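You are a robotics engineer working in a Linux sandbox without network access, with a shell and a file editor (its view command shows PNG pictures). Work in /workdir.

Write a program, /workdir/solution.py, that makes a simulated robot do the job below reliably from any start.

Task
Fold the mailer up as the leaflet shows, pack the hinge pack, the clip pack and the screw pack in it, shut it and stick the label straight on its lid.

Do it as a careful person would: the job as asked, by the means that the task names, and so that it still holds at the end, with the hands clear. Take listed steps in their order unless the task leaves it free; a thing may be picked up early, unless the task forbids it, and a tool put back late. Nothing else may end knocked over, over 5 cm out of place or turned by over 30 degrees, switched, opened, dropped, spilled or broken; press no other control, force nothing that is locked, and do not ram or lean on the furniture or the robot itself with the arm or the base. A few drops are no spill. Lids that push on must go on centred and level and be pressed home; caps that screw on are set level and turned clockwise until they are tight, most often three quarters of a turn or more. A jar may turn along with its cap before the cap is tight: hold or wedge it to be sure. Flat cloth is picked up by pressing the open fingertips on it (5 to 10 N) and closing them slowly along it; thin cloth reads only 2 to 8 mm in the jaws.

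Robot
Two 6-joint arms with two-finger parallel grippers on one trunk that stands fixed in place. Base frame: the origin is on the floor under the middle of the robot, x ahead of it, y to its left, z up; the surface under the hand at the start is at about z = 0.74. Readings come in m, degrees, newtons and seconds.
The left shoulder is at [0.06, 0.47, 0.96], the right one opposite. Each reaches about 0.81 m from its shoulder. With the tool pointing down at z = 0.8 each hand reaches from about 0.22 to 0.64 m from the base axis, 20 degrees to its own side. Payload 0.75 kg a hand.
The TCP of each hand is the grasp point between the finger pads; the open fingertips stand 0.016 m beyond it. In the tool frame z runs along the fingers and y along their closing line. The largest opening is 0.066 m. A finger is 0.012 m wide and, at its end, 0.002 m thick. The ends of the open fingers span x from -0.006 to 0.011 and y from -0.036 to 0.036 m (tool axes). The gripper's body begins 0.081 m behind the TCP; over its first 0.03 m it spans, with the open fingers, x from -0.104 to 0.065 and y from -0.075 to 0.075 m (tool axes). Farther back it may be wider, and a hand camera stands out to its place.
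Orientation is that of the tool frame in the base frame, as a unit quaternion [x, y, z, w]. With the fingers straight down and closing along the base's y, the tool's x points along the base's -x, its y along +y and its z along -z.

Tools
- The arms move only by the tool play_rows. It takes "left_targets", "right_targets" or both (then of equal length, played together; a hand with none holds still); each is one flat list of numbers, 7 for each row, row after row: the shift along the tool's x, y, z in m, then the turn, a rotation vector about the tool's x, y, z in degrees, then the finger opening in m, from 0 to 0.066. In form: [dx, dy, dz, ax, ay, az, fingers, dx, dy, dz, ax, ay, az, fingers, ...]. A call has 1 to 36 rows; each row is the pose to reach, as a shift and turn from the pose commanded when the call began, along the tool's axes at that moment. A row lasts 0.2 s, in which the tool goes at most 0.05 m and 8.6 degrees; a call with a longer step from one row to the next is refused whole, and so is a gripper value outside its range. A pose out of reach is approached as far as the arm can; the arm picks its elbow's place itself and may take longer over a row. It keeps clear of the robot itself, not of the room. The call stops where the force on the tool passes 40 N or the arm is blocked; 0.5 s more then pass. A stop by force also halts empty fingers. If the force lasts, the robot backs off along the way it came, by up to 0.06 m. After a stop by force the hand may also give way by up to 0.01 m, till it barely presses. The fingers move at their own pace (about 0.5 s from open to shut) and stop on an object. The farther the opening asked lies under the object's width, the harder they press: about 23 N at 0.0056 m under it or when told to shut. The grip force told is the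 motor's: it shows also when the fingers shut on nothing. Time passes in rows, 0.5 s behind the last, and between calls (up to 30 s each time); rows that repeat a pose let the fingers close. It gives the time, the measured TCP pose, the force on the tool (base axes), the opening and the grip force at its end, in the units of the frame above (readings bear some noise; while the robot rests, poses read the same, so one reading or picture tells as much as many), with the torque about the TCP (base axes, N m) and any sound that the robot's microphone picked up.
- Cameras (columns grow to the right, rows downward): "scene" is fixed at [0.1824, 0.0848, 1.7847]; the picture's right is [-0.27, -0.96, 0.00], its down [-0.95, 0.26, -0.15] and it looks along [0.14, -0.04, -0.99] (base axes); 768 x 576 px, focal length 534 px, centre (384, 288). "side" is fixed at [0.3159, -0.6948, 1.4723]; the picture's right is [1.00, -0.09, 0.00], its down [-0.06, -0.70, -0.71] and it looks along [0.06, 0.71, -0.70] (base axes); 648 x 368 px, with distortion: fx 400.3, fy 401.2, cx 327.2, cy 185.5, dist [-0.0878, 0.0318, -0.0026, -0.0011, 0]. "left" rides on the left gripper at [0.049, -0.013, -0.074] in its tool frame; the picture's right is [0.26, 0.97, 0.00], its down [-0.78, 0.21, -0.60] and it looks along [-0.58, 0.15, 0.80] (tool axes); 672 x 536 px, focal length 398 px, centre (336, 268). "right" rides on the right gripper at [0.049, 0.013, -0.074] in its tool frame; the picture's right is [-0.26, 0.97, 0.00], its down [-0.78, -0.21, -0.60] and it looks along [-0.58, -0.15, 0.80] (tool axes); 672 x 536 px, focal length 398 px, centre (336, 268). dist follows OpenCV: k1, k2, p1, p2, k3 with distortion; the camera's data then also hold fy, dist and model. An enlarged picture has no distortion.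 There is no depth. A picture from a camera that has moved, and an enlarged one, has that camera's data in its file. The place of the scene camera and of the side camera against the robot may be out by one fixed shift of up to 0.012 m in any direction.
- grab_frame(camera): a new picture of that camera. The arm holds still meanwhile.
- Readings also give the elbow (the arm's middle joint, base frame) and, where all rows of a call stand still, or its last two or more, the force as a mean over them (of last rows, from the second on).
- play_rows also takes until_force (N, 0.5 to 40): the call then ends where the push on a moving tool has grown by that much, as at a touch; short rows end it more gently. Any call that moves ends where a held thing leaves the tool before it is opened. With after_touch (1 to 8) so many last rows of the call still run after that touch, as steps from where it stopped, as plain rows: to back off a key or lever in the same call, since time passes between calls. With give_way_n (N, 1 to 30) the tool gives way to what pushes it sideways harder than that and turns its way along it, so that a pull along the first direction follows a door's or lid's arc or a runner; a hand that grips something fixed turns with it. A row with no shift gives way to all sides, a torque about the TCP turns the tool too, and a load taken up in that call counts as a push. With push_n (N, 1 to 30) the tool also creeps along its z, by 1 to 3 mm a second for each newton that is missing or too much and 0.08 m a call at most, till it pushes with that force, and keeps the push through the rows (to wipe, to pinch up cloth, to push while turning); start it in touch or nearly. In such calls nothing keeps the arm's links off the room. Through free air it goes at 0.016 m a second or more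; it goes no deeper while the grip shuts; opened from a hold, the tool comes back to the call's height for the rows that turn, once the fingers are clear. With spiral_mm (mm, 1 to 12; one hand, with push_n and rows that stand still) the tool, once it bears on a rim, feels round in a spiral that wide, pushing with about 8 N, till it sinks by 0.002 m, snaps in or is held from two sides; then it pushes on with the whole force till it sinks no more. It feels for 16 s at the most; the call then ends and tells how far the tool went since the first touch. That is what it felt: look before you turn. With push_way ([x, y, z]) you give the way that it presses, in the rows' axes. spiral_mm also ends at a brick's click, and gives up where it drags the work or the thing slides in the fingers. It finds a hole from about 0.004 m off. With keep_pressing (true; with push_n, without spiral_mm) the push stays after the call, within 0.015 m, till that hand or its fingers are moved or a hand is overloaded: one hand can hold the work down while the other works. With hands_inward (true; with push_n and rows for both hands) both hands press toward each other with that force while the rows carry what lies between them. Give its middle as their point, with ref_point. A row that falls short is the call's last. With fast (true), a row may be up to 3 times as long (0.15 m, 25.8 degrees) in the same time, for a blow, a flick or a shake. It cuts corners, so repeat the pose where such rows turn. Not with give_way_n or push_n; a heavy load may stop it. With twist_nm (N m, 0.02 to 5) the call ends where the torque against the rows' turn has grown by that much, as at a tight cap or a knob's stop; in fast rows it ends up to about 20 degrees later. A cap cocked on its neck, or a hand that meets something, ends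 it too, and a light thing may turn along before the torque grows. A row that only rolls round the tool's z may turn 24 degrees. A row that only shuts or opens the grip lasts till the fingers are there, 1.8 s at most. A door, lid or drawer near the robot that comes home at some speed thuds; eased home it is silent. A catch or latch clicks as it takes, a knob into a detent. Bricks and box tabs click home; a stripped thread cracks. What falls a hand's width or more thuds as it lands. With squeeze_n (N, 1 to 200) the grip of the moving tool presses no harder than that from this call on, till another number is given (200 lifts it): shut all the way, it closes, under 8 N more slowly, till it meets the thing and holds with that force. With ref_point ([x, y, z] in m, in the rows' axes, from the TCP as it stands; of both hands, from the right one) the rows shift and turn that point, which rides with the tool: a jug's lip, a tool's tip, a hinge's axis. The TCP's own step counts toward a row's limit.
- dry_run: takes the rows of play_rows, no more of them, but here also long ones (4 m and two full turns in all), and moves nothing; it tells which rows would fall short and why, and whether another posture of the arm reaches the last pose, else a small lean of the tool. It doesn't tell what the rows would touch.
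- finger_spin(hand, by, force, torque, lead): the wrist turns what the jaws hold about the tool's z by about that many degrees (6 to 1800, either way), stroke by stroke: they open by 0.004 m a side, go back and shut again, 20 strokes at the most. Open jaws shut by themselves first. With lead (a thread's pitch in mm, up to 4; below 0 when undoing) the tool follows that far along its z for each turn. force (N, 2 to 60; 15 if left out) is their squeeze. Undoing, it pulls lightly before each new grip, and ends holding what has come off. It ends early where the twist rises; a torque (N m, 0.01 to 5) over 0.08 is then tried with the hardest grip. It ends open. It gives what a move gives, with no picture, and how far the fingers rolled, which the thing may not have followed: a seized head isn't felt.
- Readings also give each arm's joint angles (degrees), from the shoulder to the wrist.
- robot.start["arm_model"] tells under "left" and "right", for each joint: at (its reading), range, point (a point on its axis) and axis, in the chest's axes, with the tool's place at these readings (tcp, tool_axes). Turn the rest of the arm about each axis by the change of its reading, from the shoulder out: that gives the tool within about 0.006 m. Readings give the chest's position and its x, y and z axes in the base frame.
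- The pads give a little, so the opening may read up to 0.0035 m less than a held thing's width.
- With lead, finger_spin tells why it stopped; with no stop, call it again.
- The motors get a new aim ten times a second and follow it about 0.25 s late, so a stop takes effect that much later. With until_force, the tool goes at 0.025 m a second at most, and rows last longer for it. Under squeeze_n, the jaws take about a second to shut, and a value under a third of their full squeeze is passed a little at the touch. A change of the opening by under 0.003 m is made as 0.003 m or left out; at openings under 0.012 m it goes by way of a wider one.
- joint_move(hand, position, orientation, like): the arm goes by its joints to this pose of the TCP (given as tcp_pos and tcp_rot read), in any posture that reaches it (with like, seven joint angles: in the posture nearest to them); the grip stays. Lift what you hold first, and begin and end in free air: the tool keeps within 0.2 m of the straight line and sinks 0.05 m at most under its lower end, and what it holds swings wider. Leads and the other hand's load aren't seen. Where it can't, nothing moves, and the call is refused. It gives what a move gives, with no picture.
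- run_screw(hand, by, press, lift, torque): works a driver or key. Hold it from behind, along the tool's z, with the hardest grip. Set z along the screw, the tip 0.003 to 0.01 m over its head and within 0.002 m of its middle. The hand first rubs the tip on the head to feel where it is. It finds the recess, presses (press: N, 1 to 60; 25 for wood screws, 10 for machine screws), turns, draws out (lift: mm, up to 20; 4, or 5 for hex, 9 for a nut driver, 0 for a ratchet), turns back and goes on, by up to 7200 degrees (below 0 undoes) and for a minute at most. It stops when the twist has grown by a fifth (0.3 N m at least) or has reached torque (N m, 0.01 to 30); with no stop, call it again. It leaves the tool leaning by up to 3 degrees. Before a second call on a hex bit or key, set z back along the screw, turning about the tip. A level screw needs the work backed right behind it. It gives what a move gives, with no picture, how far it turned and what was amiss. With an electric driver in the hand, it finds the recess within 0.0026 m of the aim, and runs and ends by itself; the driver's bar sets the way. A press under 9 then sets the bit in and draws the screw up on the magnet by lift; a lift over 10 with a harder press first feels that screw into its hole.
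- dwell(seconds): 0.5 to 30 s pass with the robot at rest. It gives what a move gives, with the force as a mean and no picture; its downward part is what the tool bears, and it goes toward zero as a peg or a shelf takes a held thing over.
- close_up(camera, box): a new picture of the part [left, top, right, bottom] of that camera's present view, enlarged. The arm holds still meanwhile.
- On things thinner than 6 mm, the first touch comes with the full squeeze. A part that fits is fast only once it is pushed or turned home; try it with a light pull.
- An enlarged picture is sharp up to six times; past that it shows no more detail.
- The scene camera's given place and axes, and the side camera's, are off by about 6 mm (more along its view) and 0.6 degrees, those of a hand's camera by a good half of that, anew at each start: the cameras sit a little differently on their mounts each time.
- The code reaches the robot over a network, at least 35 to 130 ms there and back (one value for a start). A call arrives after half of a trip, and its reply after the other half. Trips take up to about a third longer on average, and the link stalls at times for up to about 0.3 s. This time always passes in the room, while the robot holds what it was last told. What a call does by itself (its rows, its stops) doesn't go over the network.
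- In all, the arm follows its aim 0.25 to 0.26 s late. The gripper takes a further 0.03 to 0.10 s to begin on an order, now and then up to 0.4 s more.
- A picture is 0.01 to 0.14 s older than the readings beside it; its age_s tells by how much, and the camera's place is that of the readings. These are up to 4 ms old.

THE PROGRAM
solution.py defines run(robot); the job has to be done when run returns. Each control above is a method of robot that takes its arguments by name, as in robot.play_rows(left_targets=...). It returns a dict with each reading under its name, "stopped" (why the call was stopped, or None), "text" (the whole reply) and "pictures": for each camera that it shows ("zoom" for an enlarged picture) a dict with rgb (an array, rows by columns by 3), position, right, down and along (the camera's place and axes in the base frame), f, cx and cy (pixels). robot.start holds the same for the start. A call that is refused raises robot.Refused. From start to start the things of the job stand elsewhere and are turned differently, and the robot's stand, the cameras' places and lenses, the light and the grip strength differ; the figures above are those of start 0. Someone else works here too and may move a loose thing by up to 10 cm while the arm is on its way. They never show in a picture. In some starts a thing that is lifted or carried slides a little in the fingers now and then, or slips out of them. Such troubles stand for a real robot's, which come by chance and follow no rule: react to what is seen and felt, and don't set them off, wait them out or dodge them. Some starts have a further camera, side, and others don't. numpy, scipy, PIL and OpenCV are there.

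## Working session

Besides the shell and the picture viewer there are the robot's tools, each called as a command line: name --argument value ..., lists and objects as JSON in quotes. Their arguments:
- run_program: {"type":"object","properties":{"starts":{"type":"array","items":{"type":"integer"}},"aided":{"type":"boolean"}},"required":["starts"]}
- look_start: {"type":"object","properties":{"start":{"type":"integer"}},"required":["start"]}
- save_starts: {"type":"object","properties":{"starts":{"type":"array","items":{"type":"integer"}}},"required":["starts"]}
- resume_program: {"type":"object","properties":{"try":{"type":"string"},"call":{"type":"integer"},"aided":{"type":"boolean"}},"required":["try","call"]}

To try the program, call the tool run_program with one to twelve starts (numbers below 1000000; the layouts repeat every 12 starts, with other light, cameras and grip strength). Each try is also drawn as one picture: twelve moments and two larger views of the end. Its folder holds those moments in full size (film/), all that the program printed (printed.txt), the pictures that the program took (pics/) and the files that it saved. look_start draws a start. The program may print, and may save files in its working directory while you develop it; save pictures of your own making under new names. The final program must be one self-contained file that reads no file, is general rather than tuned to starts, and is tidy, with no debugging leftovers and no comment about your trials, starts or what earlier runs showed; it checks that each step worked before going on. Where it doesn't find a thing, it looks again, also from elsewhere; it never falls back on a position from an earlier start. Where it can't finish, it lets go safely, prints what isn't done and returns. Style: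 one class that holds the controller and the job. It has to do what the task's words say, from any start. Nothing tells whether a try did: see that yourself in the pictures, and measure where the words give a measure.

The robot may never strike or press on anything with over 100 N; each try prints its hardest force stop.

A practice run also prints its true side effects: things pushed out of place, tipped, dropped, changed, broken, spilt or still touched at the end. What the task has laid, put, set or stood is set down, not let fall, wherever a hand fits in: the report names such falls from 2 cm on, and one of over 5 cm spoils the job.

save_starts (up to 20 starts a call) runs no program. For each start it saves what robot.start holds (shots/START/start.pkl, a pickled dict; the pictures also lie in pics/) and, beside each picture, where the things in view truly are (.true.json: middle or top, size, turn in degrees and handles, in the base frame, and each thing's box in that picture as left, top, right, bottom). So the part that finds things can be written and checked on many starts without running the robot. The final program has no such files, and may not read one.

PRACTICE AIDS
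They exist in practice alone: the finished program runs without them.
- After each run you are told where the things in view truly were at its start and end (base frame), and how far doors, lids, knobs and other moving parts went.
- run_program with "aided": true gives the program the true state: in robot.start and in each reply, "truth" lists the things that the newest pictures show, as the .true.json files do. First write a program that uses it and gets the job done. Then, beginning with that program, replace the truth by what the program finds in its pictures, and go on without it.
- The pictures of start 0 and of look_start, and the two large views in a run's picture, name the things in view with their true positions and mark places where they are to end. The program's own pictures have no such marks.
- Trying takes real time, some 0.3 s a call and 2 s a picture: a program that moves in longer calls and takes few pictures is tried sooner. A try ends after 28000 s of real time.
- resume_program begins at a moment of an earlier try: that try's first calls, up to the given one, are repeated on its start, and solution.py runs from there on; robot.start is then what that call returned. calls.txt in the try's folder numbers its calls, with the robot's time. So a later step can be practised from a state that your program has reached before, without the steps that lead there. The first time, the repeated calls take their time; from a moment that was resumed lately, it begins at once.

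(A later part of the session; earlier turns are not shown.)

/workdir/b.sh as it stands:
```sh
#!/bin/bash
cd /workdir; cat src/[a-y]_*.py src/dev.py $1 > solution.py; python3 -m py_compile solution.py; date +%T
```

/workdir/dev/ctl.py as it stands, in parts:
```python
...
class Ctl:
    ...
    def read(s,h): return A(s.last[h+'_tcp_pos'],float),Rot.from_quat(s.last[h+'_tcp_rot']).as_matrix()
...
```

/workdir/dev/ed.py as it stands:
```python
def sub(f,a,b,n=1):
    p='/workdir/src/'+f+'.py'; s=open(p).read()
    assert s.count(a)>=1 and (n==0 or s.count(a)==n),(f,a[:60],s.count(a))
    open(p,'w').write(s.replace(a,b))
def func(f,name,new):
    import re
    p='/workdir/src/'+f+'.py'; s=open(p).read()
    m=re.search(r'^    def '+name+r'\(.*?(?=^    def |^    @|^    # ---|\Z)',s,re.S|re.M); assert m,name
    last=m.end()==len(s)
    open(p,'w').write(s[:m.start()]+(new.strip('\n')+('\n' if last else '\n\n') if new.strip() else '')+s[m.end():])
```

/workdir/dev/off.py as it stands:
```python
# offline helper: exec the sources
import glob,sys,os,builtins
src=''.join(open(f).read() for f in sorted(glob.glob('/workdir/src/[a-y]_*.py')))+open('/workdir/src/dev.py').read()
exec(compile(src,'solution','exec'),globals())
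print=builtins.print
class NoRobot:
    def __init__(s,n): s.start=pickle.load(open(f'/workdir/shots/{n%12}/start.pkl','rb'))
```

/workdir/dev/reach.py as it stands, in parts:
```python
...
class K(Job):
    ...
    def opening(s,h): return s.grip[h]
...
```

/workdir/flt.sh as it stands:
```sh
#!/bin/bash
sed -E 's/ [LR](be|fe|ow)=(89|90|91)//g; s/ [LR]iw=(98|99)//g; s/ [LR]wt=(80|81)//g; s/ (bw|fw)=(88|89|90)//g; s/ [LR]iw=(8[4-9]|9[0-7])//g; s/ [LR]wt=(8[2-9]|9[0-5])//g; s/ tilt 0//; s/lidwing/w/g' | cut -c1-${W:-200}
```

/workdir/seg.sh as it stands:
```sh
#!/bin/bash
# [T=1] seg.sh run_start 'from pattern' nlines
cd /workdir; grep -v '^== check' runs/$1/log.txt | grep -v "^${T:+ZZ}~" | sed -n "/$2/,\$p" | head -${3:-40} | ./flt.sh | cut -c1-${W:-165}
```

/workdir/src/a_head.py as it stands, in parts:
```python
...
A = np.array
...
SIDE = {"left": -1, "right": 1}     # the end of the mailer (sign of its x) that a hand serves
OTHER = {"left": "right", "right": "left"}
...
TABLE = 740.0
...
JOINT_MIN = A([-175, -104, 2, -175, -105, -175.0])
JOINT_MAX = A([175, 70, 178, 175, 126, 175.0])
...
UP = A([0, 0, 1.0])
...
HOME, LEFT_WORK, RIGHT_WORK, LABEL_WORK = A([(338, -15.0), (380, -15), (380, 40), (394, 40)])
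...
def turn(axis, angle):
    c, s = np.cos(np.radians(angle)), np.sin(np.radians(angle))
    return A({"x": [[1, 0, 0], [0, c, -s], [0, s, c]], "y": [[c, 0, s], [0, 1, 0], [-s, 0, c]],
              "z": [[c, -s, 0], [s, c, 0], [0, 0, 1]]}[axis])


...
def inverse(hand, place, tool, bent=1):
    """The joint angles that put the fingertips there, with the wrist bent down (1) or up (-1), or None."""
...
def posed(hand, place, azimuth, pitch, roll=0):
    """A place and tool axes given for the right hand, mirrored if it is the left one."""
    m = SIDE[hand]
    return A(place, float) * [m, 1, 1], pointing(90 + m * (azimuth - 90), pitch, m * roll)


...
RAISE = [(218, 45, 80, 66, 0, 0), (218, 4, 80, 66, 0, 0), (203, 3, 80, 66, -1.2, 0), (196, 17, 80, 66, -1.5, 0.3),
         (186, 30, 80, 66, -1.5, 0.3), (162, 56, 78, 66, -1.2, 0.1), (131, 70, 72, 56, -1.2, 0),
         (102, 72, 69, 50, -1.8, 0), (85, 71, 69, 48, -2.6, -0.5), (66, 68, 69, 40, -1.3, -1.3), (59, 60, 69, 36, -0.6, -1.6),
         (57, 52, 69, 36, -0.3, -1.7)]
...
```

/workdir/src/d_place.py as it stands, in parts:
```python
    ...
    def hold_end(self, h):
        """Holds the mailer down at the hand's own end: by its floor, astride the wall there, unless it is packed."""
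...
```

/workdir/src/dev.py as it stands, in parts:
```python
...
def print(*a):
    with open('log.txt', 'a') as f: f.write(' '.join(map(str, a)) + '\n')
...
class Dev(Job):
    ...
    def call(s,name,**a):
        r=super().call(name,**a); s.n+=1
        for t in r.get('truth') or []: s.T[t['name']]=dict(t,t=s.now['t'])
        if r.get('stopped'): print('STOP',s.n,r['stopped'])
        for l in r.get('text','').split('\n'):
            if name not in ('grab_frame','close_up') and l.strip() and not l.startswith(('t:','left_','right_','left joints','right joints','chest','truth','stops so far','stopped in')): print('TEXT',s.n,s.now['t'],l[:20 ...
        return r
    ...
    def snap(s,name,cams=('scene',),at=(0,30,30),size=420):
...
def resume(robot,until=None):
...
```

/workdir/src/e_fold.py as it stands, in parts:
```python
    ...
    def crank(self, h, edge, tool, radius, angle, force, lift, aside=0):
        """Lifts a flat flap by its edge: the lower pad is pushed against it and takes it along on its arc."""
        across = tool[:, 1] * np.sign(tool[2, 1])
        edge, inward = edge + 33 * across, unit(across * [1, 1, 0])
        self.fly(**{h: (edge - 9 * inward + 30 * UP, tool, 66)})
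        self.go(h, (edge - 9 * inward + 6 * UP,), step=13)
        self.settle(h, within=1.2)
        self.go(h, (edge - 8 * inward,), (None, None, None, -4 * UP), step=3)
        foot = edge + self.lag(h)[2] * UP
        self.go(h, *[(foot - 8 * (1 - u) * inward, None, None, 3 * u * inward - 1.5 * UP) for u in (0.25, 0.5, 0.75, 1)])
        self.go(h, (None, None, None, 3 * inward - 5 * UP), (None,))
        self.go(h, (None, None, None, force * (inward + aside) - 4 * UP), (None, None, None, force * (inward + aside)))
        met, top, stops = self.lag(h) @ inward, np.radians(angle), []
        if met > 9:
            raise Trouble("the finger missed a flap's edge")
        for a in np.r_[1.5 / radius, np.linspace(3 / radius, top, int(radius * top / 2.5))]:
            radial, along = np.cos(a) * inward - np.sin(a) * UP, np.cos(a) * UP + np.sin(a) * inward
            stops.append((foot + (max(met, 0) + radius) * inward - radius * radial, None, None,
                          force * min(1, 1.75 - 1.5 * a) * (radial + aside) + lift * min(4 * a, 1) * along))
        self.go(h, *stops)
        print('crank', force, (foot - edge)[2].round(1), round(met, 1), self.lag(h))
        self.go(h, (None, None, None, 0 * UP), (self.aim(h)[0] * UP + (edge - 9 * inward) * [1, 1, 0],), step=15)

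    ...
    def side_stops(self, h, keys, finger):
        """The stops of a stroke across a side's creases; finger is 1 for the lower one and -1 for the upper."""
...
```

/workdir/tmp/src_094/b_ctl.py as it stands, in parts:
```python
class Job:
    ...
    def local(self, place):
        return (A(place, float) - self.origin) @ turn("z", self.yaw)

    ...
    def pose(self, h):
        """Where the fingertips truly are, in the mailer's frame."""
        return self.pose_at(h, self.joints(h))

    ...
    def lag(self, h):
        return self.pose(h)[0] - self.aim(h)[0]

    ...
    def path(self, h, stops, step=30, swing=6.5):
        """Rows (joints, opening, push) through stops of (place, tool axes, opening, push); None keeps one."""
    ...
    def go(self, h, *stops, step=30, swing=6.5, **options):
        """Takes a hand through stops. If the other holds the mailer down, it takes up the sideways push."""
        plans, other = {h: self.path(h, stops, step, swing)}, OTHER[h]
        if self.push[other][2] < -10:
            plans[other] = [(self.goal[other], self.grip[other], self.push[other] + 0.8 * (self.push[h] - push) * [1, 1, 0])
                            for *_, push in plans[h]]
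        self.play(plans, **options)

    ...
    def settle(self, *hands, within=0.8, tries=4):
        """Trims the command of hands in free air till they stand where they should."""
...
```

```bash
cd /workdir; for d in runs/09[145]_start*; do echo "$d: $(grep -E '#[0-9]+ (cranked|raised|pinched|pushed|locked)' $d/log.txt | grep -E 'ow=|wt=|iw=' | python3 -c "
import sys,re
out=[]
for l in sys.stdin:
    tag=l.split()[1]
    d=dict(re.findall(r'([LR](?:ow|wt|iw))=(-?\d+)',l))
    s='R' if any(k[0]=='R' for k in d) else 'L'
    if d.get('Row') and int(d['Row'])>80 and tag in('pinched',) and 'Llw' in l and 'tuck' in l: continue
    out.append(tag[:2]+s+':'+'/'.join(d.get(s+k,'0') for k in ('ow','wt','iw')))
print(' '.join(out[:22]))
")"; done
```

```text
runs/091_start0: 
runs/091_start1: 
runs/091_start11: 
runs/091_start2: 
runs/091_start3: 
runs/091_start4: 
runs/094_start10: crL:0/2/10 raL:90/77/30 piL:90/77/103 puL:90/80/100 loL:90/80/99 crR:0/0/10 raR:90/82/29 piR:90/77/103 puR:90/80/101 loR:90/80/99 piR:90/95/85 piR:90/95/85 piR:90/95/85 piR:90/93/86
runs/094_start5: 
runs/094_start6: crL:0/6/3 raL:90/90/16 piL:90/77/103 puL:90/79/101 loL:90/80/99 crR:0/-1/13 raR:90/72/33 piR:90/78/103 puR:90/80/100 loR:90/80/99 piR:90/95/85 piR:90/95/84 piR:90/93/86
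runs/094_start7: crL:0/-1/13 raL:90/77/32 piL:90/72/108 puL:90/80/100 loL:90/81/99 crR:0/0/11 raR:90/66/39 piR:90/81/99 puR:90/81/99 loR:90/92/88 piR:89/95/84 piR:90/95/85 piR:90/95/85
runs/094_start8: crL:0/-1/11 raL:90/22/90 piL:90/58/121 puL:90/60/120 loL:49/35/87
runs/094_start9: crL:0/1/8 raL:90/79/24 piL:90/80/101 puL:90/80/100 loL:90/80/99 crR:0/1/11 raR:90/72/30 piR:90/82/99 puR:90/82/99 loR:90/83/96 piR:90/95/85 piR:90/95/85 piR:90/95/85 piR:89/95/84
runs/095_start9: piR:90/93/86
```

```bash
cd /workdir; for d in runs/09[1456]_start*; do echo "$d: $(grep -E '^crank 4\.[05] ' $d/log.txt | cut -c7- | tr '\n' ';')"; done; grep -E 'look box|held box' runs/094_start8/log.txt | cut -c1-60 | head -20; grep -n -E 'fit|calib' runs/094_start8/log.txt | head -20
```

```text
runs/091_start0: 4.5 -2.4 -2.5 [-3.75 -0.73 -0.47] False;
runs/091_start1: 4.5 -0.1 2.4 [1.89 0.77 3.2 ] False;4.0 0.5 0.6 [ 2.45 -1.23  1.52] False;4.0 -0.7 0.5 [-0.21 -1.23  0.25] False;
runs/091_start11: 4.5 -1.6 -0.3 [0.01 0.92 1.73] False;4.0 -0.5 0.8 [ 0.45 -2.12  0.08] False;4.0 0.7 -0.2 [-0.23 -1.14 -0.16] False;
runs/091_start2: 4.5 -1.3 -0.7 [-0.63  2.39  1.51] False;4.0 -1.0 1.0 [ 1.56 -1.78  2.09] False;
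runs/091_start3: 4.5 -1.1 1.6 [-0.59 -1.55  0.39] False;4.0 -0.5 0.9 [ 0.41 -1.29  0.94] False;4.0 -1.0 -0.1 [ 1.25 -2.03 -0.88] False;
runs/091_start4: 4.5 -0.3 1.1 [-2.29 -0.64 -2.73] False;
runs/094_start10: 4.5 -2.7 -1.7 [-1.92  1.32  1.32];4.0 -1.1 0.4 [-1.4  -1.42 -0.08];4.0 -0.5 1.8 [ 0.4  -3.19  0.38];
runs/094_start5: 
runs/094_start6: 4.5 -1.1 -0.4 [-1.48  0.8  -0.05];4.0 -0.7 1.1 [-2.84 -0.69 -1.83];4.0 0.3 1.0 [-1.92 -1.07  1.85];
runs/094_start7: 4.5 -1.6 1.2 [-1.76 -0.4  -0.4 ];4.0 -0.4 1.3 [ 1.95 -2.03  2.31];4.0 -0.0 -0.3 [ 0.48 -1.69 -0.16];
runs/094_start8: 4.5 -0.7 0.9 [-1.25 -0.69 -0.87];4.0 0.4 1.1 [ 0.19 -1.11 -0.16];
runs/094_start9: 4.5 -1.9 1.3 [-0.73 -1.36  0.94];4.0 -0.9 0.5 [-2.94 -1.07 -2.48];4.0 -0.2 -0.3 [-0.54 -2.2   0.6 ];
runs/095_start9: 
runs/096_start8: 4.0 0.1 -6.8 [10.53 -7.42 -0.21];
  #4 look box [-5. -6.  2.] 1 tilt 0  
  #5 look box [-5. -5.  2.] 0 tilt 0  
  #8 look box [-5. -5.  2.] 1 tilt 0  Lfe=-30 Rfe=-30
  #11 look box [-5. -6.  3.] 0 tilt 0  Lfe=-30 Llidwing=12 R
  #12 held box [-5. -6.  2.] 0 tilt 0  bw=87 fw=92 lid=2 Rbe
  #17 look box [-5. -5.  2.] 1 tilt 0  Llidwing=12 Rbe=-11 R
  #18 held box [-5. -5.  2.] 1 tilt 0  bw=86 fw=92 Lfe=84 li
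  #21 look box [-5. -5.  2.] 1 tilt 0  Liw=51 Llidwing=12 Lw
  #22 held box [-5. -5.  2.] 1 tilt 0  bw=85 fw=89 Lfe=86 li
  #29 look box [-5. -5.  2.] 1 tilt 0  Liw=74 Llidwing=6 Lwt
  #30 held box [-5. -5.  2.] 1 tilt 0  bw=86 fw=89 Lfe=85 Rb
  #32 look box [-5. -5.  2.] 1 tilt 0  Liw=74 Llidwing=6 Lwt
  #33 look box [-5. -5.  2.] 1 tilt 0  Liw=74 Llidwing=6 Lwt
  #34 held box [-5. -5.  2.] 1 tilt 0  bw=83 fw=88 Lfe=85 Rb
  #36 look box [-5. -5.  2.] 1 tilt 0  Liw=74 Llidwing=6 Lwt
  #37 held box [-5. -5.  2.] 1 tilt 0  bw=86 fw=88 Lfe=85 Rb
  #39 look box [-6. -5.  2.] 1 tilt 0  Liw=74 Llidwing=6 Lwt
63:     fit 0.953 [341.5 -14.7] -91.5 front=3 back=48
72:     fit 0.952 [383.4 -18. ] -90.3 front=3 back=44
108:     fit 0.882 [385.2 -16.7] -90.7 front=92 back=44
137:     fit 0.81 [381.6 -14.3] -89.4 front=92 back=87
176:     fit 0.884 [382.  -16.1] -89.5 front=93 back=86 frontEL=87 backEL=87
204:     fit 0.914 [384.4 -20.2] -90.1 front=90 back=85 outerL=47 topL=41(10) innerL=25(51)
248:     fit 0.9 [383.  -21.7] -89.3 front=89 back=85 outerL=47 topL=38(33) innerL=70(74)
268:     fit 0.901 [376.7 -29.6] -89.2 front=89 back=84 outerL=52 topL=31(33) innerL=76(74)
278:     fit 0.894 [380.5 -17.4] -89.6 front=89 back=82
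298:     fit 0.895 [376.9 -25.1] -89.8 front=88 back=84 outerL=52 topL=32(33) innerL=73(74)
316:     fit 0.904 [369.6 -32.5] -89.3 front=88 back=84 outerL=52 topL=31(33) innerL=76(74)
```

```bash
cd /workdir; cat src/c_cal.py; T=1 W=150 ./seg.sh 094_start8 'side wall 0' 30 | cut -d'|' -f1
```

```text
    # ------------------------------------------------------------------ cameras and calibration
    def scene_view(self, middle=None, width=None):
        """A picture of the scene camera; with a middle (base frame), enlarged to that width there."""
        if middle is None:
            view = View(self.call("grab_frame", camera="scene")["pictures"]["scene"])
        else:
            size = A(self.scene.rgb.shape[1::-1])
            half = size / 2 * min(1, width * self.scene.f / norm(middle - self.scene.place) / size[0])
            at = np.clip(self.scene.pixel(middle), half, size - half)
            box = [int(v) for v in (*(at - half), *(at + half))]
            view = View(self.call("close_up", camera="scene", box=box)["pictures"]["zoom"])
        view.told = view.place, view.axes
        view.place, view.axes = view.place + self.scene_fix[:3], rotation(self.scene_fix[3:]) @ view.axes
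        return view

    def hand_view(self, h):
        view = View(self.call("grab_frame", camera=h)["pictures"][h])
        place, tool = self.reading(h)
        view.hand, view.joints = h, self.joints(h)
        view.seat = (view.place - place) @ tool, tool.T @ view.axes
        return self.seat(view)

    def seat(self, view, own=False):
        """Puts a hand camera where it truly is, in the base frame or in that of its own fingertips."""
        place, tool = (np.zeros(3), np.eye(3)) if own else self.true_pose(view.hand, view.joints)
        mount = self.mount[view.hand]
        view.place, view.axes = place + tool @ (view.seat[0] + mount[:3]), tool @ rotation(mount[3:]) @ view.seat[1]
        return view

    def plan_view(self, view, height, pitch=3.0):
        """The picture as a map of a level plane; gives it with the base coordinates of its pixels."""
        grid = np.stack([*np.meshgrid(np.arange(100, 800, pitch), np.arange(-600, 650, pitch), indexing="ij")], -1)
        at = view.pixel(np.dstack([grid, np.full(grid.shape[:2], height)])).astype(np.float32) - 0.5
        return cv2.remap(view.soft, at[..., 0], at[..., 1], cv2.INTER_LINEAR), grid

    @staticmethod
    def cardness(rgb):
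        """From 0 to 1: how much a colour looks like brown card."""
        r, g, b = np.moveaxis(rgb, -1, 0)
        warmth, hue = (r - b) / (r + b + 10), (g - b) / (np.maximum(r - b, 0) + 3)
        return np.clip((warmth - 0.07) / 0.08, 0, 1) * (warmth < 0.62) * (hue > 0.25) * (hue < 1.0)

    def seek_blank(self):
        """Finds the flat blank anywhere on the table; gives its frame as (x, y, yaw)."""
        colours, grid = self.plan_view(self.scene_view(), self.table + 3, 4.0)
        card = cv2.copyMakeBorder(self.cardness(colours).astype(np.float32) - 0.5, *[72] * 4, cv2.BORDER_CONSTANT, value=-0.5)
        best = (-1,)
        for yaw in range(0, 360, 3):
            shape = np.zeros((145, 145), np.uint8)
            corners = (OUTLINE @ turn("z", yaw)[:2, :2].T / 4 + 72)[:, ::-1]
            cv2.fillPoly(shape, [np.round(corners * 16).astype(np.int32)], 1, shift=4)
            pattern = 2.0 * shape - cv2.dilate(shape, np.ones((9, 9), np.uint8))
            _, score, _, (j, i) = cv2.minMaxLoc(cv2.matchTemplate(card, pattern.astype(np.float32), cv2.TM_CCORR))
            best = max(best, (2 * score / abs(pattern).sum(), *grid[i, j], yaw))
        if best[0] < 0.55:
            raise Trouble("the blank is not to be seen")
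        return A(best[1:])

    def blank_marks(self, view, frame, table, reach, hidden=None):
        """Edge points of the flat blank as a picture shows them: which, at what pixel, normal and weight."""
        axes = turn("z", frame[2])
        points, outward = EDGE @ axes.T + [frame[0], frame[1], table], EDGE_OUT @ axes.T
        brown = view.soft[..., 0] - view.soft[..., 2]
        at, normal, fall = view.edges(brown, points, np.cross([0, 0, 1], outward), outward, reach, hidden)
        good = (fall > 0.25 * np.percentile(brown, 85)) & ((points - view.place) @ view.axes[:, 2] > 20)
        good &= ~EDGE_SLOT | (reach <= 8)
        facing = ((view.place - points) * outward).sum(1) / norm(view.place - points) > 0.15
        return good, at[good], normal[good], np.where(facing, 0.3, 1.0)[good]

    @staticmethod
    def blank_misfit(view, frame, table, marks):
        good, at, normal, weight = marks
        points = EDGE[good] @ turn("z", frame[2]).T + [frame[0], frame[1], table]
        return weight * ((view.pixel(points) - at) * normal).sum(1)

    def find_blank(self):
        """Sets the mailer's frame from the scene camera's view of the flat blank; gives that view."""
        frame = self.seek_blank()
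        view = self.scene_view(A([*frame[:2], self.table]) + turn("z", frame[2]) @ [0, 50, 0], 660)
        for reach in (16, 8, 4, 3):
            marks = self.blank_marks(view, frame, self.table, reach)
            frame = least_squares(lambda x: self.blank_misfit(view, x, self.table, marks), frame,
                                  loss="cauchy", f_scale=reach / 6).x
        self.origin, self.yaw = A([*frame[:2], self.table]), wrap(frame[2])
        return view

    @staticmethod
    def finger_points(opening, back):
        """Corners of both fingers so far behind their ends: [finger, inner or outer, -x or +x side]."""
        half, thick, slope_in, slope_out, slope_low, slope_high = FINGER
        back = A(back, float)[:, None, None, None]
        x = A([-half, half]) + back * A([-slope_low, slope_high])
        y = A([-1, 1])[:, None, None] * (opening / 2 + A([[0], [thick]]) + back * A([[slope_in], [slope_out]]))
        return np.stack(np.broadcast_arrays(x, y, -back), -1)

    def finger_edges(self, opening):
        """Points, directions and outward ways of the fingers' outline as their own camera sees it."""
        c = self.finger_points(opening, np.r_[0, np.linspace(3, 28, 12)])
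        points, along, outward = [], [], []
        for k in (0, 1):
            for line, out in ((c[1:, k, 1, 1], c[1:, k, 1, 1] - c[1:, k, 0, 0]),
                              (c[1:, k, 0, 0], c[1:, k, 0, 0] - c[1:, k, 1, 1]),
                              (np.linspace(*c[0, k, 0], 12)[2:-2], A([[0, 1 - 2 * k, 1.0]] * 8))):
                points += [line]
                along += [np.gradient(line, axis=0)]
                outward += [0.1 * out]
        return map(np.vstack, (points, along, outward))

    def finger_mask(self, view, margin):
        """The part of a hand camera's picture that its open fingers hide."""
        mask = np.zeros(view.rgb.shape[:2], np.uint8)
        self.seat(view, own=True)
        corners = self.finger_points(66, [0, 55])
        for k in (0, 1):
            hull = cv2.convexHull(view.pixel(corners[:, k].reshape(-1, 3)).clip(-9999, 9999).astype(np.int32))
            cv2.fillConvexPoly(mask, hull, 1)
        self.seat(view)
        return cv2.dilate(mask, np.ones((2 * margin + 1,) * 2, np.uint8))

    def finger_marks(self, views, reach):
        view = self.seat(views[0], own=True)
        dark = -np.mean([v.soft[..., 0] for v in views], 0)
        at, normal, fall = view.edges(dark, *self.finger_edges(66), reach)
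        return at, normal * (fall > 8)[:, None]

    def finger_misfit(self, view, marks):
        points = next(self.finger_edges(66))
        return ((self.seat(view, own=True).pixel(points) - marks[0]) * marks[1]).sum(1)

    def survey(self):
        """Pictures of the blank by both hand cameras."""
        views = []
        for h in HANDS:
            for pose in SURVEY:
                place, tool = posed(h, pose[3:], *pose[:3])
                self.fly(**{h: (self.local([*HOME, TABLE] + turn("z", -90) @ place), turn("z", -90 - self.yaw) @ tool, 66)})
                self.call("dwell", seconds=0.5)
                views.append(self.hand_view(h))
            self.park(h)
        return views

    def fit_mount(self, views):
        """Fits a hand camera's place to the outline of its fingers; gives their edge marks."""
        h = views[0].hand

        def misfit(mount):
            self.mount[h] = mount
            return np.r_[self.finger_misfit(views[0], marks), mount / ARM_SPREAD[15:]]

        for reach in (30, 15, 6, 3):
            marks = self.finger_marks(views, reach)
            self.mount[h] = least_squares(misfit, self.mount[h], loss="cauchy", f_scale=max(1, reach / 6)).x
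        return self.finger_marks(views, 3)

    def calibrate(self, views):
        """Fits the errors of the arms, the camera mounts and the blank's frame to the hand cameras' pictures."""
        own = {h: [v for v in views if v.hand == h] for h in HANDS}
        fingers = {h: self.fit_mount(own[h]) for h in HANDS}
        hidden = {h: self.finger_mask(own[h][0], 7) for h in HANDS}
        spread = np.r_[12, 12, 1, 1.5, ARM_SPREAD, ARM_SPREAD]
        prior = np.r_[self.origin[:2], self.yaw, TABLE, np.zeros(42)]
        x = np.concatenate([prior[:4]] + [part[h] for h in HANDS for part in (self.zero, self.shift, self.wrist, self.mount)])

        def adopt(x):
            for h, errors in zip(HANDS, x[4:].reshape(2, -1)):
                self.zero[h], self.shift[h], self.wrist[h], self.mount[h] = np.split(errors, [6, 9, 15])

        def misfits(x):
            adopt(x)
            return ([3 * self.finger_misfit(own[h][0], fingers[h]) for h in HANDS]
                    + [self.blank_misfit(self.seat(v), x[:3], x[3], m) for v, m in zip(views, marks)])

        for reach in (60, 40, 24, 14, 8, 5, 4):
            adopt(x)
            marks = [self.blank_marks(self.seat(v), x[:3], x[3], reach, hidden[v.hand]) for v in views]
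            scale, leeway = max(reach / 5, 1), spread * (1 if reach < 20 else np.r_[[1] * 4, [*[1] * 6, *[0.2] * 9, *[1] * 6] * 2])
            for _ in range(4):
                error = np.concatenate(misfits(x))
                slope = A([(np.concatenate(misfits(x + 0.01 * e)) - error) / 0.01 for e in np.eye(len(x))]).T
                weight = 1 / (1 + (error / scale) ** 2) / (4 * scale) ** 2
                x = x - np.linalg.solve(slope.T * weight @ slope + np.diag(leeway ** -2.0),
                                        slope.T @ (weight * error) + (x - prior) / leeway ** 2)
        self.fit_error = [abs(e) for e in misfits(x)[2:]]
        self.table, self.origin, self.yaw = x[3], x[[0, 1, 3]], wrap(x[2])
        return all(sum((e < 2).sum() for e, v in zip(self.fit_error, views) if v.hand == h) > 400 for h in HANDS)

    def fix_scene(self, view):
        """Shifts and turns the scene camera so that it sees the blank where the hands do."""
        frame, (place, axes), x = [*self.origin[:2], self.yaw], view.told, self.scene_fix

        def misfit(x):
            view.place, view.axes = place + x[:3], rotation(x[3:]) @ axes
            return np.r_[self.blank_misfit(view, frame, self.table, marks), 4 * x / [8, 8, 9, 0.5, 0.5, 0.5]]

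        for reach in (45, 20, 8, 4, 3):
            marks = self.blank_marks(view, frame, self.table, reach)
            x = least_squares(misfit, x, loss="soft_l1", f_scale=max(1, reach / 6)).x
            misfit(x)
        self.scene_fix = x

===== the left side wall 0 313 503.6
~ 315 t=513.3 r p=[ 79.2 -15.7  10.2] e=[-0.8 -1.7 -0.8] F=[0. 0. 0.] op=0
~ 316 t=514.1 r p=[ 81.6 -13.3  11.3] e=[1.6 0.7 0.3] F=[0. 0. 0.] op=0
~ 317 t=515.0 r p=[ 80.6 -12.1  12.3] e=[0.6 1.9 1.3] F=[0. 0. 0.] op=0
~ 318 t=515.8 r p=[ 80.1 -16.4  10. ] e=[ 0.1 -2.4 -1. ] F=[0. 0. 0.] op=0
~ 319 t=516.6 r p=[ 80.6 -14.1   9.6] e=[ 0.6 -0.1 -1.4] F=[0. 0. 0.] op=0
~ 320 t=518.5 r p=[ 79.5 -12.8   1.3] e=[-0.5  1.2 -1.7] F=[  0.   0. -18.] op=0
  #18 held box [-5. -5.  2.] 1  bw=86 fw=92 Lfe=84 lid=1 Rbe=-11 Rfe=-30
~ 325 t=522.4 l p=[-189.5   -9.3   10.6] e=[-0.5 -1.3 -0. ] F=[0. 0. 0.] op=66 
~ 326 t=523.2 l p=[-190.1   -9.8    9.9] e=[-1.1 -1.8 -0.7] F=[0. 0. 0.] op=66 
~ 327 t=524.1 l p=[-189.6   -6.7   10.5] e=[-0.6  1.3 -0.1] F=[0. 0. 0.] op=66 
~ 328 t=524.9 l p=[-188.7   -7.4   10.7] e=[0.3 0.6 0.1] F=[0. 0. 0.] op=66 
~ 329 t=526.3 l p=[-188.9   -8.     5. ] e=[-0.9  0.   0.4] F=[ 0.  0. -4.] op=66 
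~ 330 t=527.9 l p=[-179.    -9.5    4.9] e=[ 1.1 -1.5 -0.1] F=[ 3.   0.  -1.5] op=66 
~ 331 t=528.9 l p=[-178.9   -9.4    4.9] e=[ 1.2 -1.4 -0.1] F=[ 3.  0. -5.] op=66 
~ 332 t=530.0 l p=[-178.9   -9.1    5.1] e=[ 1.1 -1.1  0. ] F=[4. 0. 0.] op=66 
~ 333 t=534.4 l p=[-161.4   -9.1   46.6] e=[ 0.2 -1.1 -0.2] F=[ 2.4  0.  -0.8] op=66 
crank 4.0 0.4 1.1 [ 0.19 -1.11 -0.16]
~ 334 t=535.7 l p=[-187.6   -6.8   47.1] e=[1.4 1.2 0.4] F=[0. 0. 0.] op=66 
  #19 cranked box [-5. -5.  2.] 1  fw=92 Lfe=84 Liw=11 Lwt=-1 Rbe=-11 Rfe=-30
~ 337 t=537.5 l p=[-184.7  -16.9   10.3] e=[0.8 0.6 0.6] F=[0. 0. 0.] op=66 
~ 338 t=544.1 l p=[-39.1 -17.6  59.6] e=[ 1.1 -0.   1.2] F=[ 0.3  0.  -1.7] op=36 
  #20 raised box [-3. -4.  2.] 1  Lwt=22 Rbe=-11 Rfe=-30
~ 342 t=552.5 l p=[-105.9  -17.8  123.9] e=[ 1.3 -0.2  0.2] F=[0. 0. 0.] op=36 
~ 343 t=555.9 r p=[ 80.4 -12.   85.6] e=[0.4 2.  0.6] F=[0. 0. 0.] op=10
  #21 look box [-5. -5.  2.] 1  Liw=51 Lw=12 Lwt=10 Rbe=-11 Rfe=-30
     fit 0.914 [384.4 -20.2] -90.1 front=90 back=85 outerL=47 topL=41(10) innerL=25(51)
===== the left inner wall 0 346 558.4
~ 348 t=565.3 r p=[ 80.6 -16.5  10. ] e=[ 0.6 -2.5 -1. ] F=[0. 0. 0.] op=0
~ 349 t=566.2 r p=[ 81.2 -11.4  11.1] e=[1.2 2.6 0.1] F=[0. 0. 0.] op=0
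```

```bash
cd /workdir; cp -r src tmp/src_096; python3 - <<'E'
import sys; sys.path.insert(0,'dev')
from ed import *
sub('e_fold','''for u in (0.25, 0.5, 0.75, 1)])
''','''for u in (0.25, 0.5, 0.75, 1)])
        if self.lag(h) @ inward < -3:       # the tip has stuck on the table
            self.go(h, (foot + UP, None, None, 2 * inward), (None,), (foot,))
''')
E
cat > dev/x1.py <<'E'
def tr(j,tag,h='left'):
    j.call('grab_frame',camera='side' if 'side' in j.cams else 'scene'); j.call('grab_frame',camera=OTHER[h]); T=j.true(); m=SIDE[h]
    p,R=j.pose(h); g=j.opening(h); low=p-g/2*R[:,1]*np.sign(R[2,1])
    print(tag,'low',(low*[m,1,1]).round(1),'e',j.lag(h).round(1),'F',j.push[h].round(1),'op',round(g),[round(T.get((k,m),-99)) for k in ('outer','top','inner')], 'box',j.local(A(j.T['mailer']['centre'])*1000).round(1))
def main(robot):
    j=resume(robot); j.skip=None; h='left'
    j.hold_end('right')
    j.crank(h, *posed(h, (212.7, -8, 0), 180, 82, -90), 59, 45, 4, 1.1)
    tr(j,'cranked')
    stops=j.side_stops(h,RAISE,1)
    j.go(h,*stops[:2],step=15); j.settle(h,within=1.5)
    K=A(RAISE,float)
    for u in [2,3,4,5,5.5,6,6.25,6.5,6.75,7,7.25,7.5,7.75,8,8.25,8.5,8.75,9,10,11]:
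        row=[np.interp(u,range(len(K)),c) for c in K.T]
        j.go(h,*j.side_stops(h,[row],1),step=8); tr(j,f'u={u}')
    j.snap('end',cams=('side','scene'))
E
./b.sh dev/x1.py
```

```text
15:38:30
```

resume_program --try "094_start8" --call 313 --aided true

```text
start 8: the program ran to its end; ended at 565 s after 85 calls; force stops 0; side effects: pk mailer is still touched; pk mailer left inner is still touched; picture: runs/097_start8/film.png
truly, at the start (base frame, m): mailer middle [0.362, 0.045, 0.741], turned -106.0 degrees; hinge pack middle [0.403, 0.446, 0.748], turned 23.0 degrees; mailer inside top [0.365, 0.044, 0.743], turned -106.0 degrees; clip pack middle [0.505, 0.281, 0.748], turned -174.0 degrees; screw pack middle [0.555, 0.214, 0.748], turned 92.0 degrees; label middle [0.396, -0.329, 0.815], turned -90.0 degrees; mailer left inner wall middle [0.412, 0.226, 0.741], turned to 0.0 degrees (shut 90.0, open 0.0); mailer left wall top middle [0.404, 0.197, 0.741], turned to 0.0 degrees (shut 90.0, open 0.0); mailer left outer wall middle [0.395, 0.167, 0.741], turned to -0.0 degrees (shut 90.0, open 0.0); mailer left front ear middle [0.316, 0.181, 0.741], turned to -0.0 degrees (shut 90.0, open 0.0); mailer left back ear middle [0.471, 0.138, 0.741], turned to 0.0 degrees (shut 90.0, open 0.0); mailer right front ear middle [0.253, -0.047, 0.741], turned to -0.0 degrees (shut 90.0, open 0.0); mailer right outer wall middle [0.328, -0.076, 0.741], turned to -0.0 degrees (shut 90.0, open 0.0); mailer right wall top middle [0.32, -0.106, 0.741], turned to 0.0 degrees (shut 90.0, open 0.0); mailer front wall middle [0.283, 0.067, 0.741], turned to 0.0 degrees (shut 90.0, open 0.0); mailer left lid wing middle [0.547, 0.105, 0.741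], turned to 0.0 degrees (shut 90.0, open 0.0)
truly, at the end (base frame, m): mailer middle [0.377, -0.011, 0.741], turned -89.0 degrees; hinge pack middle [0.403, 0.446, 0.748], turned 23.0 degrees; mailer inside top [0.381, -0.011, 0.743], turned -89.0 degrees; clip pack middle [0.504, 0.289, 0.748], turned 176.0 degrees; screw pack middle [0.312, 0.293, 0.748], turned 92.0 degrees; label middle [0.396, -0.329, 0.815], turned -90.0 degrees; mailer left inner wall middle [0.376, 0.056, 0.791], turned to 49.0 degrees (shut 90.0, open 0.0); mailer right outer wall middle [0.38, -0.137, 0.742], turned to 0.0 degrees (shut 90.0, open 0.0); mailer left wall top middle [0.376, 0.084, 0.798], turned to 59.9 degrees (shut 90.0, open 0.0); mailer right front ear middle [0.313, -0.127, 0.767], turned to -30.0 degrees (shut 90.0, open 0.0); mailer left front ear middle [0.345, 0.083, 0.768], turned to 90.0 degrees (shut 90.0, open 0.0); mailer left outer wall middle [0.376, 0.087, 0.769], turned to 90.4 degrees (shut 90.0, open 0.0); mailer front wall middle [0.323, -0.012, 0.769], turned to 89.0 degrees (shut 90.0, open 0.0); mailer right wall top middle [0.38, -0.168, 0.742], turned to -0.0 degrees (shut 90.0, open 0.0); mailer right back ear middle [0.44, -0.128, 0.767], turned to -11.0 degrees (shut 90.0, open 0.0); mailer back wall middle [0.433, -0.01, 0.769], turned to 85.8 degrees (shut 90.0, open 0.0)
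truly, parts that move: mailer left inner wall turns from 90 (shut) to 0 (open) degrees: 0 at the start, 0 to 50.3 on the way, 49 at the end; mailer left wall top turns from 90 (shut) to 0 (open) degrees: 0 at the start, 0 to 59.9 on the way, 59.9 at the end; mailer left outer wall turns from 90 (shut) to 0 (open) degrees: -0 at the start, -0 to 90.4 on the way, 90.4 at the end; mailer left front ear turns from 90 (shut) to 0 (open) degrees: -0 at the start, -0 to 90 on the way, 90 at the end; mailer left back ear turns from 90 (shut) to 0 (open) degrees: 0 at the start, 0 to 90 on the way, 90 at the end; mailer right front ear turns from 90 (shut) to 0 (open) degrees: -0 at the start, -30 to -0 on the way, -30 at the end; mailer right outer wall turns from 90 (shut) to 0 (open) degrees: -0 at the start, -0 to -0 on the way, 0 at the end; mailer right wall top turns from 90 (shut) to 0 (open) degrees: 0 at the start, 0 to 0 on the way, -0 at the end
```

```bash
cd /workdir; ls runs | tail -3; grep -vE '^~|^==' runs/097_start8/log.txt | cut -c1-170
```

```text
095_start9
096_start8
097_start8
resume (4.099999999999966, '/workdir/runs/094_start8/ck_the_left_side_wall0.pkl', 'the_left_side_wall0')
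crank 4 0.3 0.8 [ 0.8  -0.28  0.84]
cranked low [220.7  -5.3  42.4] e [0.8 2.9 0.6] F [0. 0. 0.] op 66 [0, 1, 11] box [-5.1 -5.   1.6]
u=2 low [211.3 -16.7   0.8] e [-8.2  1.  -2.4] F [1.2 0.  0. ] op 66 [0, 1, 11] box [-5.1 -5.   1.6]
u=3 low [207.6 -15.5  13.5] e [-11.5   2.5  -4. ] F [1.5 0.  0.3] op 66 [0, 5, 20] box [-5.1 -5.   1.6]
u=4 low [186.5 -15.9  30.1] e [-0.5  1.5  0.4] F [1.5 0.  0.3] op 66 [6, 15, 32] box [-5.1 -5.   1.6]
u=5 low [162.7 -15.9  56.4] e [-0.7  1.7  0.6] F [1.2 0.  0.1] op 66 [22, 17, 35] box [-5.1 -5.   1.6]
u=5.5 low [147.3 -15.7  63.6] e [-0.7  1.6  0.8] F [1.2 0.  0. ] op 61 [28, 27, 43] box [-5.1 -5.   1.6]
u=6 low [131.2 -15.9  71.7] e [-0.   1.4  2. ] F [1.2 0.  0. ] op 57 [39, 30, 44] box [-5.1 -5.   1.6]
u=6.25 low [121.2 -15.7  72.2] e [2.1 1.6 2. ] F [1.4 0.  0. ] op 54 [43, 34, 49] box [-5.1 -5.   1.6]
u=6.5 low [114.7 -16.   71.9] e [2.  1.2 1.4] F [1.5 0.  0. ] op 54 [47, 37, 50] box [-5.1 -5.   1.6]
u=6.75 low [105.1 -16.4  73.3] e [3.8 0.7 2.1] F [1.6 0.  0. ] op 51 [54, 38, 50] box [-5.1 -5.   1.6]
u=7 low [ 97.9 -16.4  74.4] e [4.3 0.7 2.9] F [1.8 0.  0. ] op 51 [60, 38, 49] box [-5.1 -5.   1.6]
u=7.25 low [ 94.6 -16.4  74.3] e [3.5 0.7 3.3] F [ 2.   0.  -0.1] op 51 [63, 38, 49] box [-5.1 -5.   1.6]
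u=7.5 low [ 88.8 -16.4  74.3] e [4.  0.9 3. ] F [ 2.2  0.  -0.2] op 48 [68, 38, 48] box [-5.1 -5.   1.6]
u=7.75 low [ 84.2 -16.4  73.7] e [4.6 1.  2.7] F [ 2.4  0.  -0.4] op 48 [71, 38, 48] box [-5.1 -5.   1.6]
u=8 low [ 80.  -16.9  73.6] e [4.7 0.4 3. ] F [ 2.6  0.  -0.5] op 48 [75, 37, 47] box [-5.1 -5.   1.6]
u=8.25 low [ 74.1 -17.   73.3] e [5.4 0.3 3.2] F [ 2.3  0.  -0.7] op 45 [80, 36, 46] box [-5.1 -5.   1.6]
u=8.5 low [ 71.9 -17.1  71.7] e [3.8 0.1 2.7] F [ 2.   0.  -0.9] op 45 [82, 37, 46] box [-5.1 -5.   1.6]
u=8.75 low [ 66.6 -16.9  70.6] e [3.9 0.2 2.1] F [ 1.6  0.  -1.1] op 42 [86, 36, 46] box [-5.1 -5.   1.6]
u=9 low [ 63.7 -17.   69.2] e [ 2.9 -0.   1.7] F [ 1.3  0.  -1.3] op 42 [89, 36, 46] box [-5.1 -5.   1.6]
u=10 low [ 59.1 -17.   59.3] e [-0.3  0.2 -0.7] F [ 0.6  0.  -1.6] op 36 [90, 48, 49] box [-5.1 -5.   1.6]
u=11 low [ 56.8 -15.9  51.5] e [-0.   1.2 -0.5] F [ 0.3  0.  -1.7] op 36 [90, 60, 49] box [-5.1 -5.   1.6]
  #1 end box [-5. -5.  2.] 1 tilt 0  fw=89 Lbe=90 Lfe=90 Liw=49 Low=90 Lwt=60 Rbe=-11 Rfe=-30
```

```bash
cd /workdir; cat dev/reach.py | head -50; cat > dev/q1.py <<'E'
import glob
exec(''.join(open(f).read() for f in sorted(glob.glob('/workdir/src/[a-y]_*.py'))))
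np.set_printoptions(precision=0,suppress=True,linewidth=200)
JOINT_MIN[5]=-180;JOINT_MAX[5]=180
for h,W in (('left',LEFT_WORK),('right',RIGHT_WORK)):
  for roll in (-90,90):
    for az in (165,180,195,210):
        out=[]
        for x,z,pitch in ((215,2,33),(172,2,33),(140,58,33),(100,72,40),(82,60,50)):
            place,tool=posed(h,(x,-17,z),az,pitch,roll)
            place=place+33*tool[:,1]*np.sign(tool[2,1])
            R=turn('z',-90)
            q=inverse(h,A([*W,TABLE])+R@place,R@tool)
            out.append('None' if q is None else str(q[3:]))
        print(h,roll,az,*out, 'bigcam y',round(-tool[1,0],1))
E
python3 dev/q1.py
```

```text
exec(open('/workdir/dev/off.py').read())
import copy
class K(Job):
    def __init__(s,where,yaw=-90,folds={}):
        super().__init__(NoRobot(0)); s.origin=A([*where,740.]); s.yaw=yaw; s.folds.update(folds); s.adrift=set(); s.rec=[]; s.park(*HANDS); s.rec=[]
    def call(s,name,**a): return {'stopped':None,'text':''}
    def joints(s,h): return s.goal[h] if h in s.goal else super().joints(h)
    def opening(s,h): return s.grip[h]
    def ang(s,*a): pass
    show=ang
    def route(s,h,place,tool,grip=None,load=None):
        s.reach(h,place,tool)
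        q=s.reach(h,place,tool)
        if q is None: raise Trouble('reach')
        return [(q,s.grip[h] if grip is None else grip,np.zeros(3))]
    def play(s,plans,ways=None,**o):
        for h,p in plans.items():
            for r in p: s.rec.append((h,r[0]))
            s.goal[h],s.grip[h],s.push[h]=p[-1]
W={'front':91,'back':88}
E2={**W,**{(n,m):85 for n in EARS for m in (-1,1)}}
L={**E2,**side_folds(-1,(90,90,90))}; T={**L,**side_folds(1,(90,90,90))}
def held(h,f):
    def g(j): j.hold_end(h); f(j)
    return g
STEPS={'low':(LEFT_WORK,{**E2,**side_folds(-1,(50,33,74))},held('right',lambda j:j.close_side('left',0))),'lowR':(RIGHT_WORK,{**L,**side_folds(1,(50,33,74))},held('left',lambda j:j.close_side('right',0))),'dab':(LABEL_WORK,T,lambda j:j.dab_label('left')),'lift':(HOME,{},lambda j:j.lift_back(0)),'front':(LEFT_WORK,{'back':46},lambda j:j.raise_front(0)),'back':(LEFT_WORK,{'back':46,'front':91},lambda j:j.crease_back(0)),
'earsL':(LEFT_WORK,W,held('right',lambda j:j.fold_ears('left',0))),'sideL':(LEFT_WORK,E2,held('right',lambda j:(j.raise_side('left',0),j.close_side('left',0)))),
'earsR':(RIGHT_WORK,{**W,**side_folds(-1,(90,90,90))},held('left',lambda j:j.fold_ears('right',0))),'sideR':(RIGHT_WORK,L,held('left',lambda j:(j.raise_side('right',0),j.close_side('right',0)))),
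'tuck':(RIGHT_WORK,T,lambda j:j.crease_tuck('left',116)),'wingL':(RIGHT_WORK,T,lambda j:j.crease_wing('left',170)),'wingR':(RIGHT_WORK,T,lambda j:j.crease_wing('right',170)),'shut':(RIGHT_WORK,T,lambda j:j.shut_lid('left',0))}
if __name__=='__main__':
  print=builtins.print
  for name,(where,folds,f) in STEPS.items():
    if sys.argv[1:] and name not in sys.argv[1:]: continue
    o=[]
    for d in [(0,0,0),(12,0,0),(-12,0,0),(0,12,0),(0,-12,0),(0,0,5),(0,0,-5),(10,10,7),(10,-10,-7)]:
        j=K(where+d[:2],-90+d[2],folds); sv=sys.stdout; sys.stdout=open(os.devnull,'w')
        try: f(j); Q=A([q for h,q in j.rec]); r=f"{Q[:,2].min():3.0f}/{abs(Q[:,4]).min():2.0f}/{np.delete(np.minimum(Q-JOINT_MIN,JOINT_MAX-Q),2,1).min():2.0f}"
        except Trouble as t: r='   FAIL  '
        sys.stdout=sv; o.append(r)
    print(f'{name:6}',' '.join(o))
left -90 165 [120.  49. 104.] [126.  46. 106.] [121.  38. 119.] [105.  25. 142.] [  66.   19. -177.] bigcam y -1.0
left -90 180 [ 96.  53. 113.] [101.  50. 116.] [ 96.  46. 129.] [ 84.  37. 149.] [ 61.  32. 174.] bigcam y -1.0
left -90 195 [ 77.  59. 120.] [ 81.  57. 123.] [ 78.  56. 135.] [ 70.  50. 151.] [ 55.  45. 167.] bigcam y -1.0
left -90 210 [ 62.  68. 124.] [ 66.  66. 128.] [ 65.  68. 137.] [ 59.  63. 150.] [ 49.  57. 161.] bigcam y -0.9
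left 90 165 [120.  49. -76.] [125.  46. -74.] [120.  38. -61.] [104.  25. -38.] [66. 19.  3.] bigcam y 1.0
left 90 180 [ 96.  53. -67.] [100.  50. -64.] [ 96.  46. -51.] [ 83.  37. -31.] [61. 32. -6.] bigcam y 1.0
left 90 195 [ 77.  59. -60.] [ 80.  57. -56.] [ 78.  57. -45.] [ 69.  50. -29.] [ 55.  45. -12.] bigcam y 1.0
left 90 210 [ 62.  68. -56.] [ 65.  67. -52.] [ 65.  68. -42.] [ 59.  63. -30.] [ 49.  57. -18.] bigcam y 0.9
right -90 165 [124.  48. 105.] [129.  44. 107.] [123.  36. 120.] [104.  23. 145.] [  59.   19. -168.] bigcam y -1.0
right -90 180 [ 99.  51. 114.] [103.  48. 117.] [ 98.  44. 131.] [ 83.  35. 153.] [ 58.  32. 180.] bigcam y -1.0
right -90 195 [ 79.  58. 122.] [ 83.  56. 125.] [ 79.  55. 137.] [ 69.  49. 154.] [ 54.  44. 172.] bigcam y -1.0
right -90 210 [ 64.  67. 126.] [ 67.  65. 130.] [ 66.  67. 140.] [ 59.  62. 153.] [ 48.  57. 165.] bigcam y -0.9
right 90 165 [123.  47. -75.] [128.  44. -72.] [122.  36. -60.] [103.  23. -34.] [59. 19. 12.] bigcam y 1.0
right 90 180 [ 99.  51. -65.] [103.  48. -62.] [ 97.  44. -48.] [ 82.  36. -27.] [58. 32. -0.] bigcam y 1.0
right 90 195 [ 79.  58. -58.] [ 82.  56. -54.] [ 79.  55. -42.] [ 69.  49. -26.] [53. 45. -8.] bigcam y 1.0
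right 90 210 [ 64.  67. -54.] [ 67.  66. -49.] [ 66.  67. -40.] [ 59.  62. -27.] [ 48.  58. -15.] bigcam y 0.9
```

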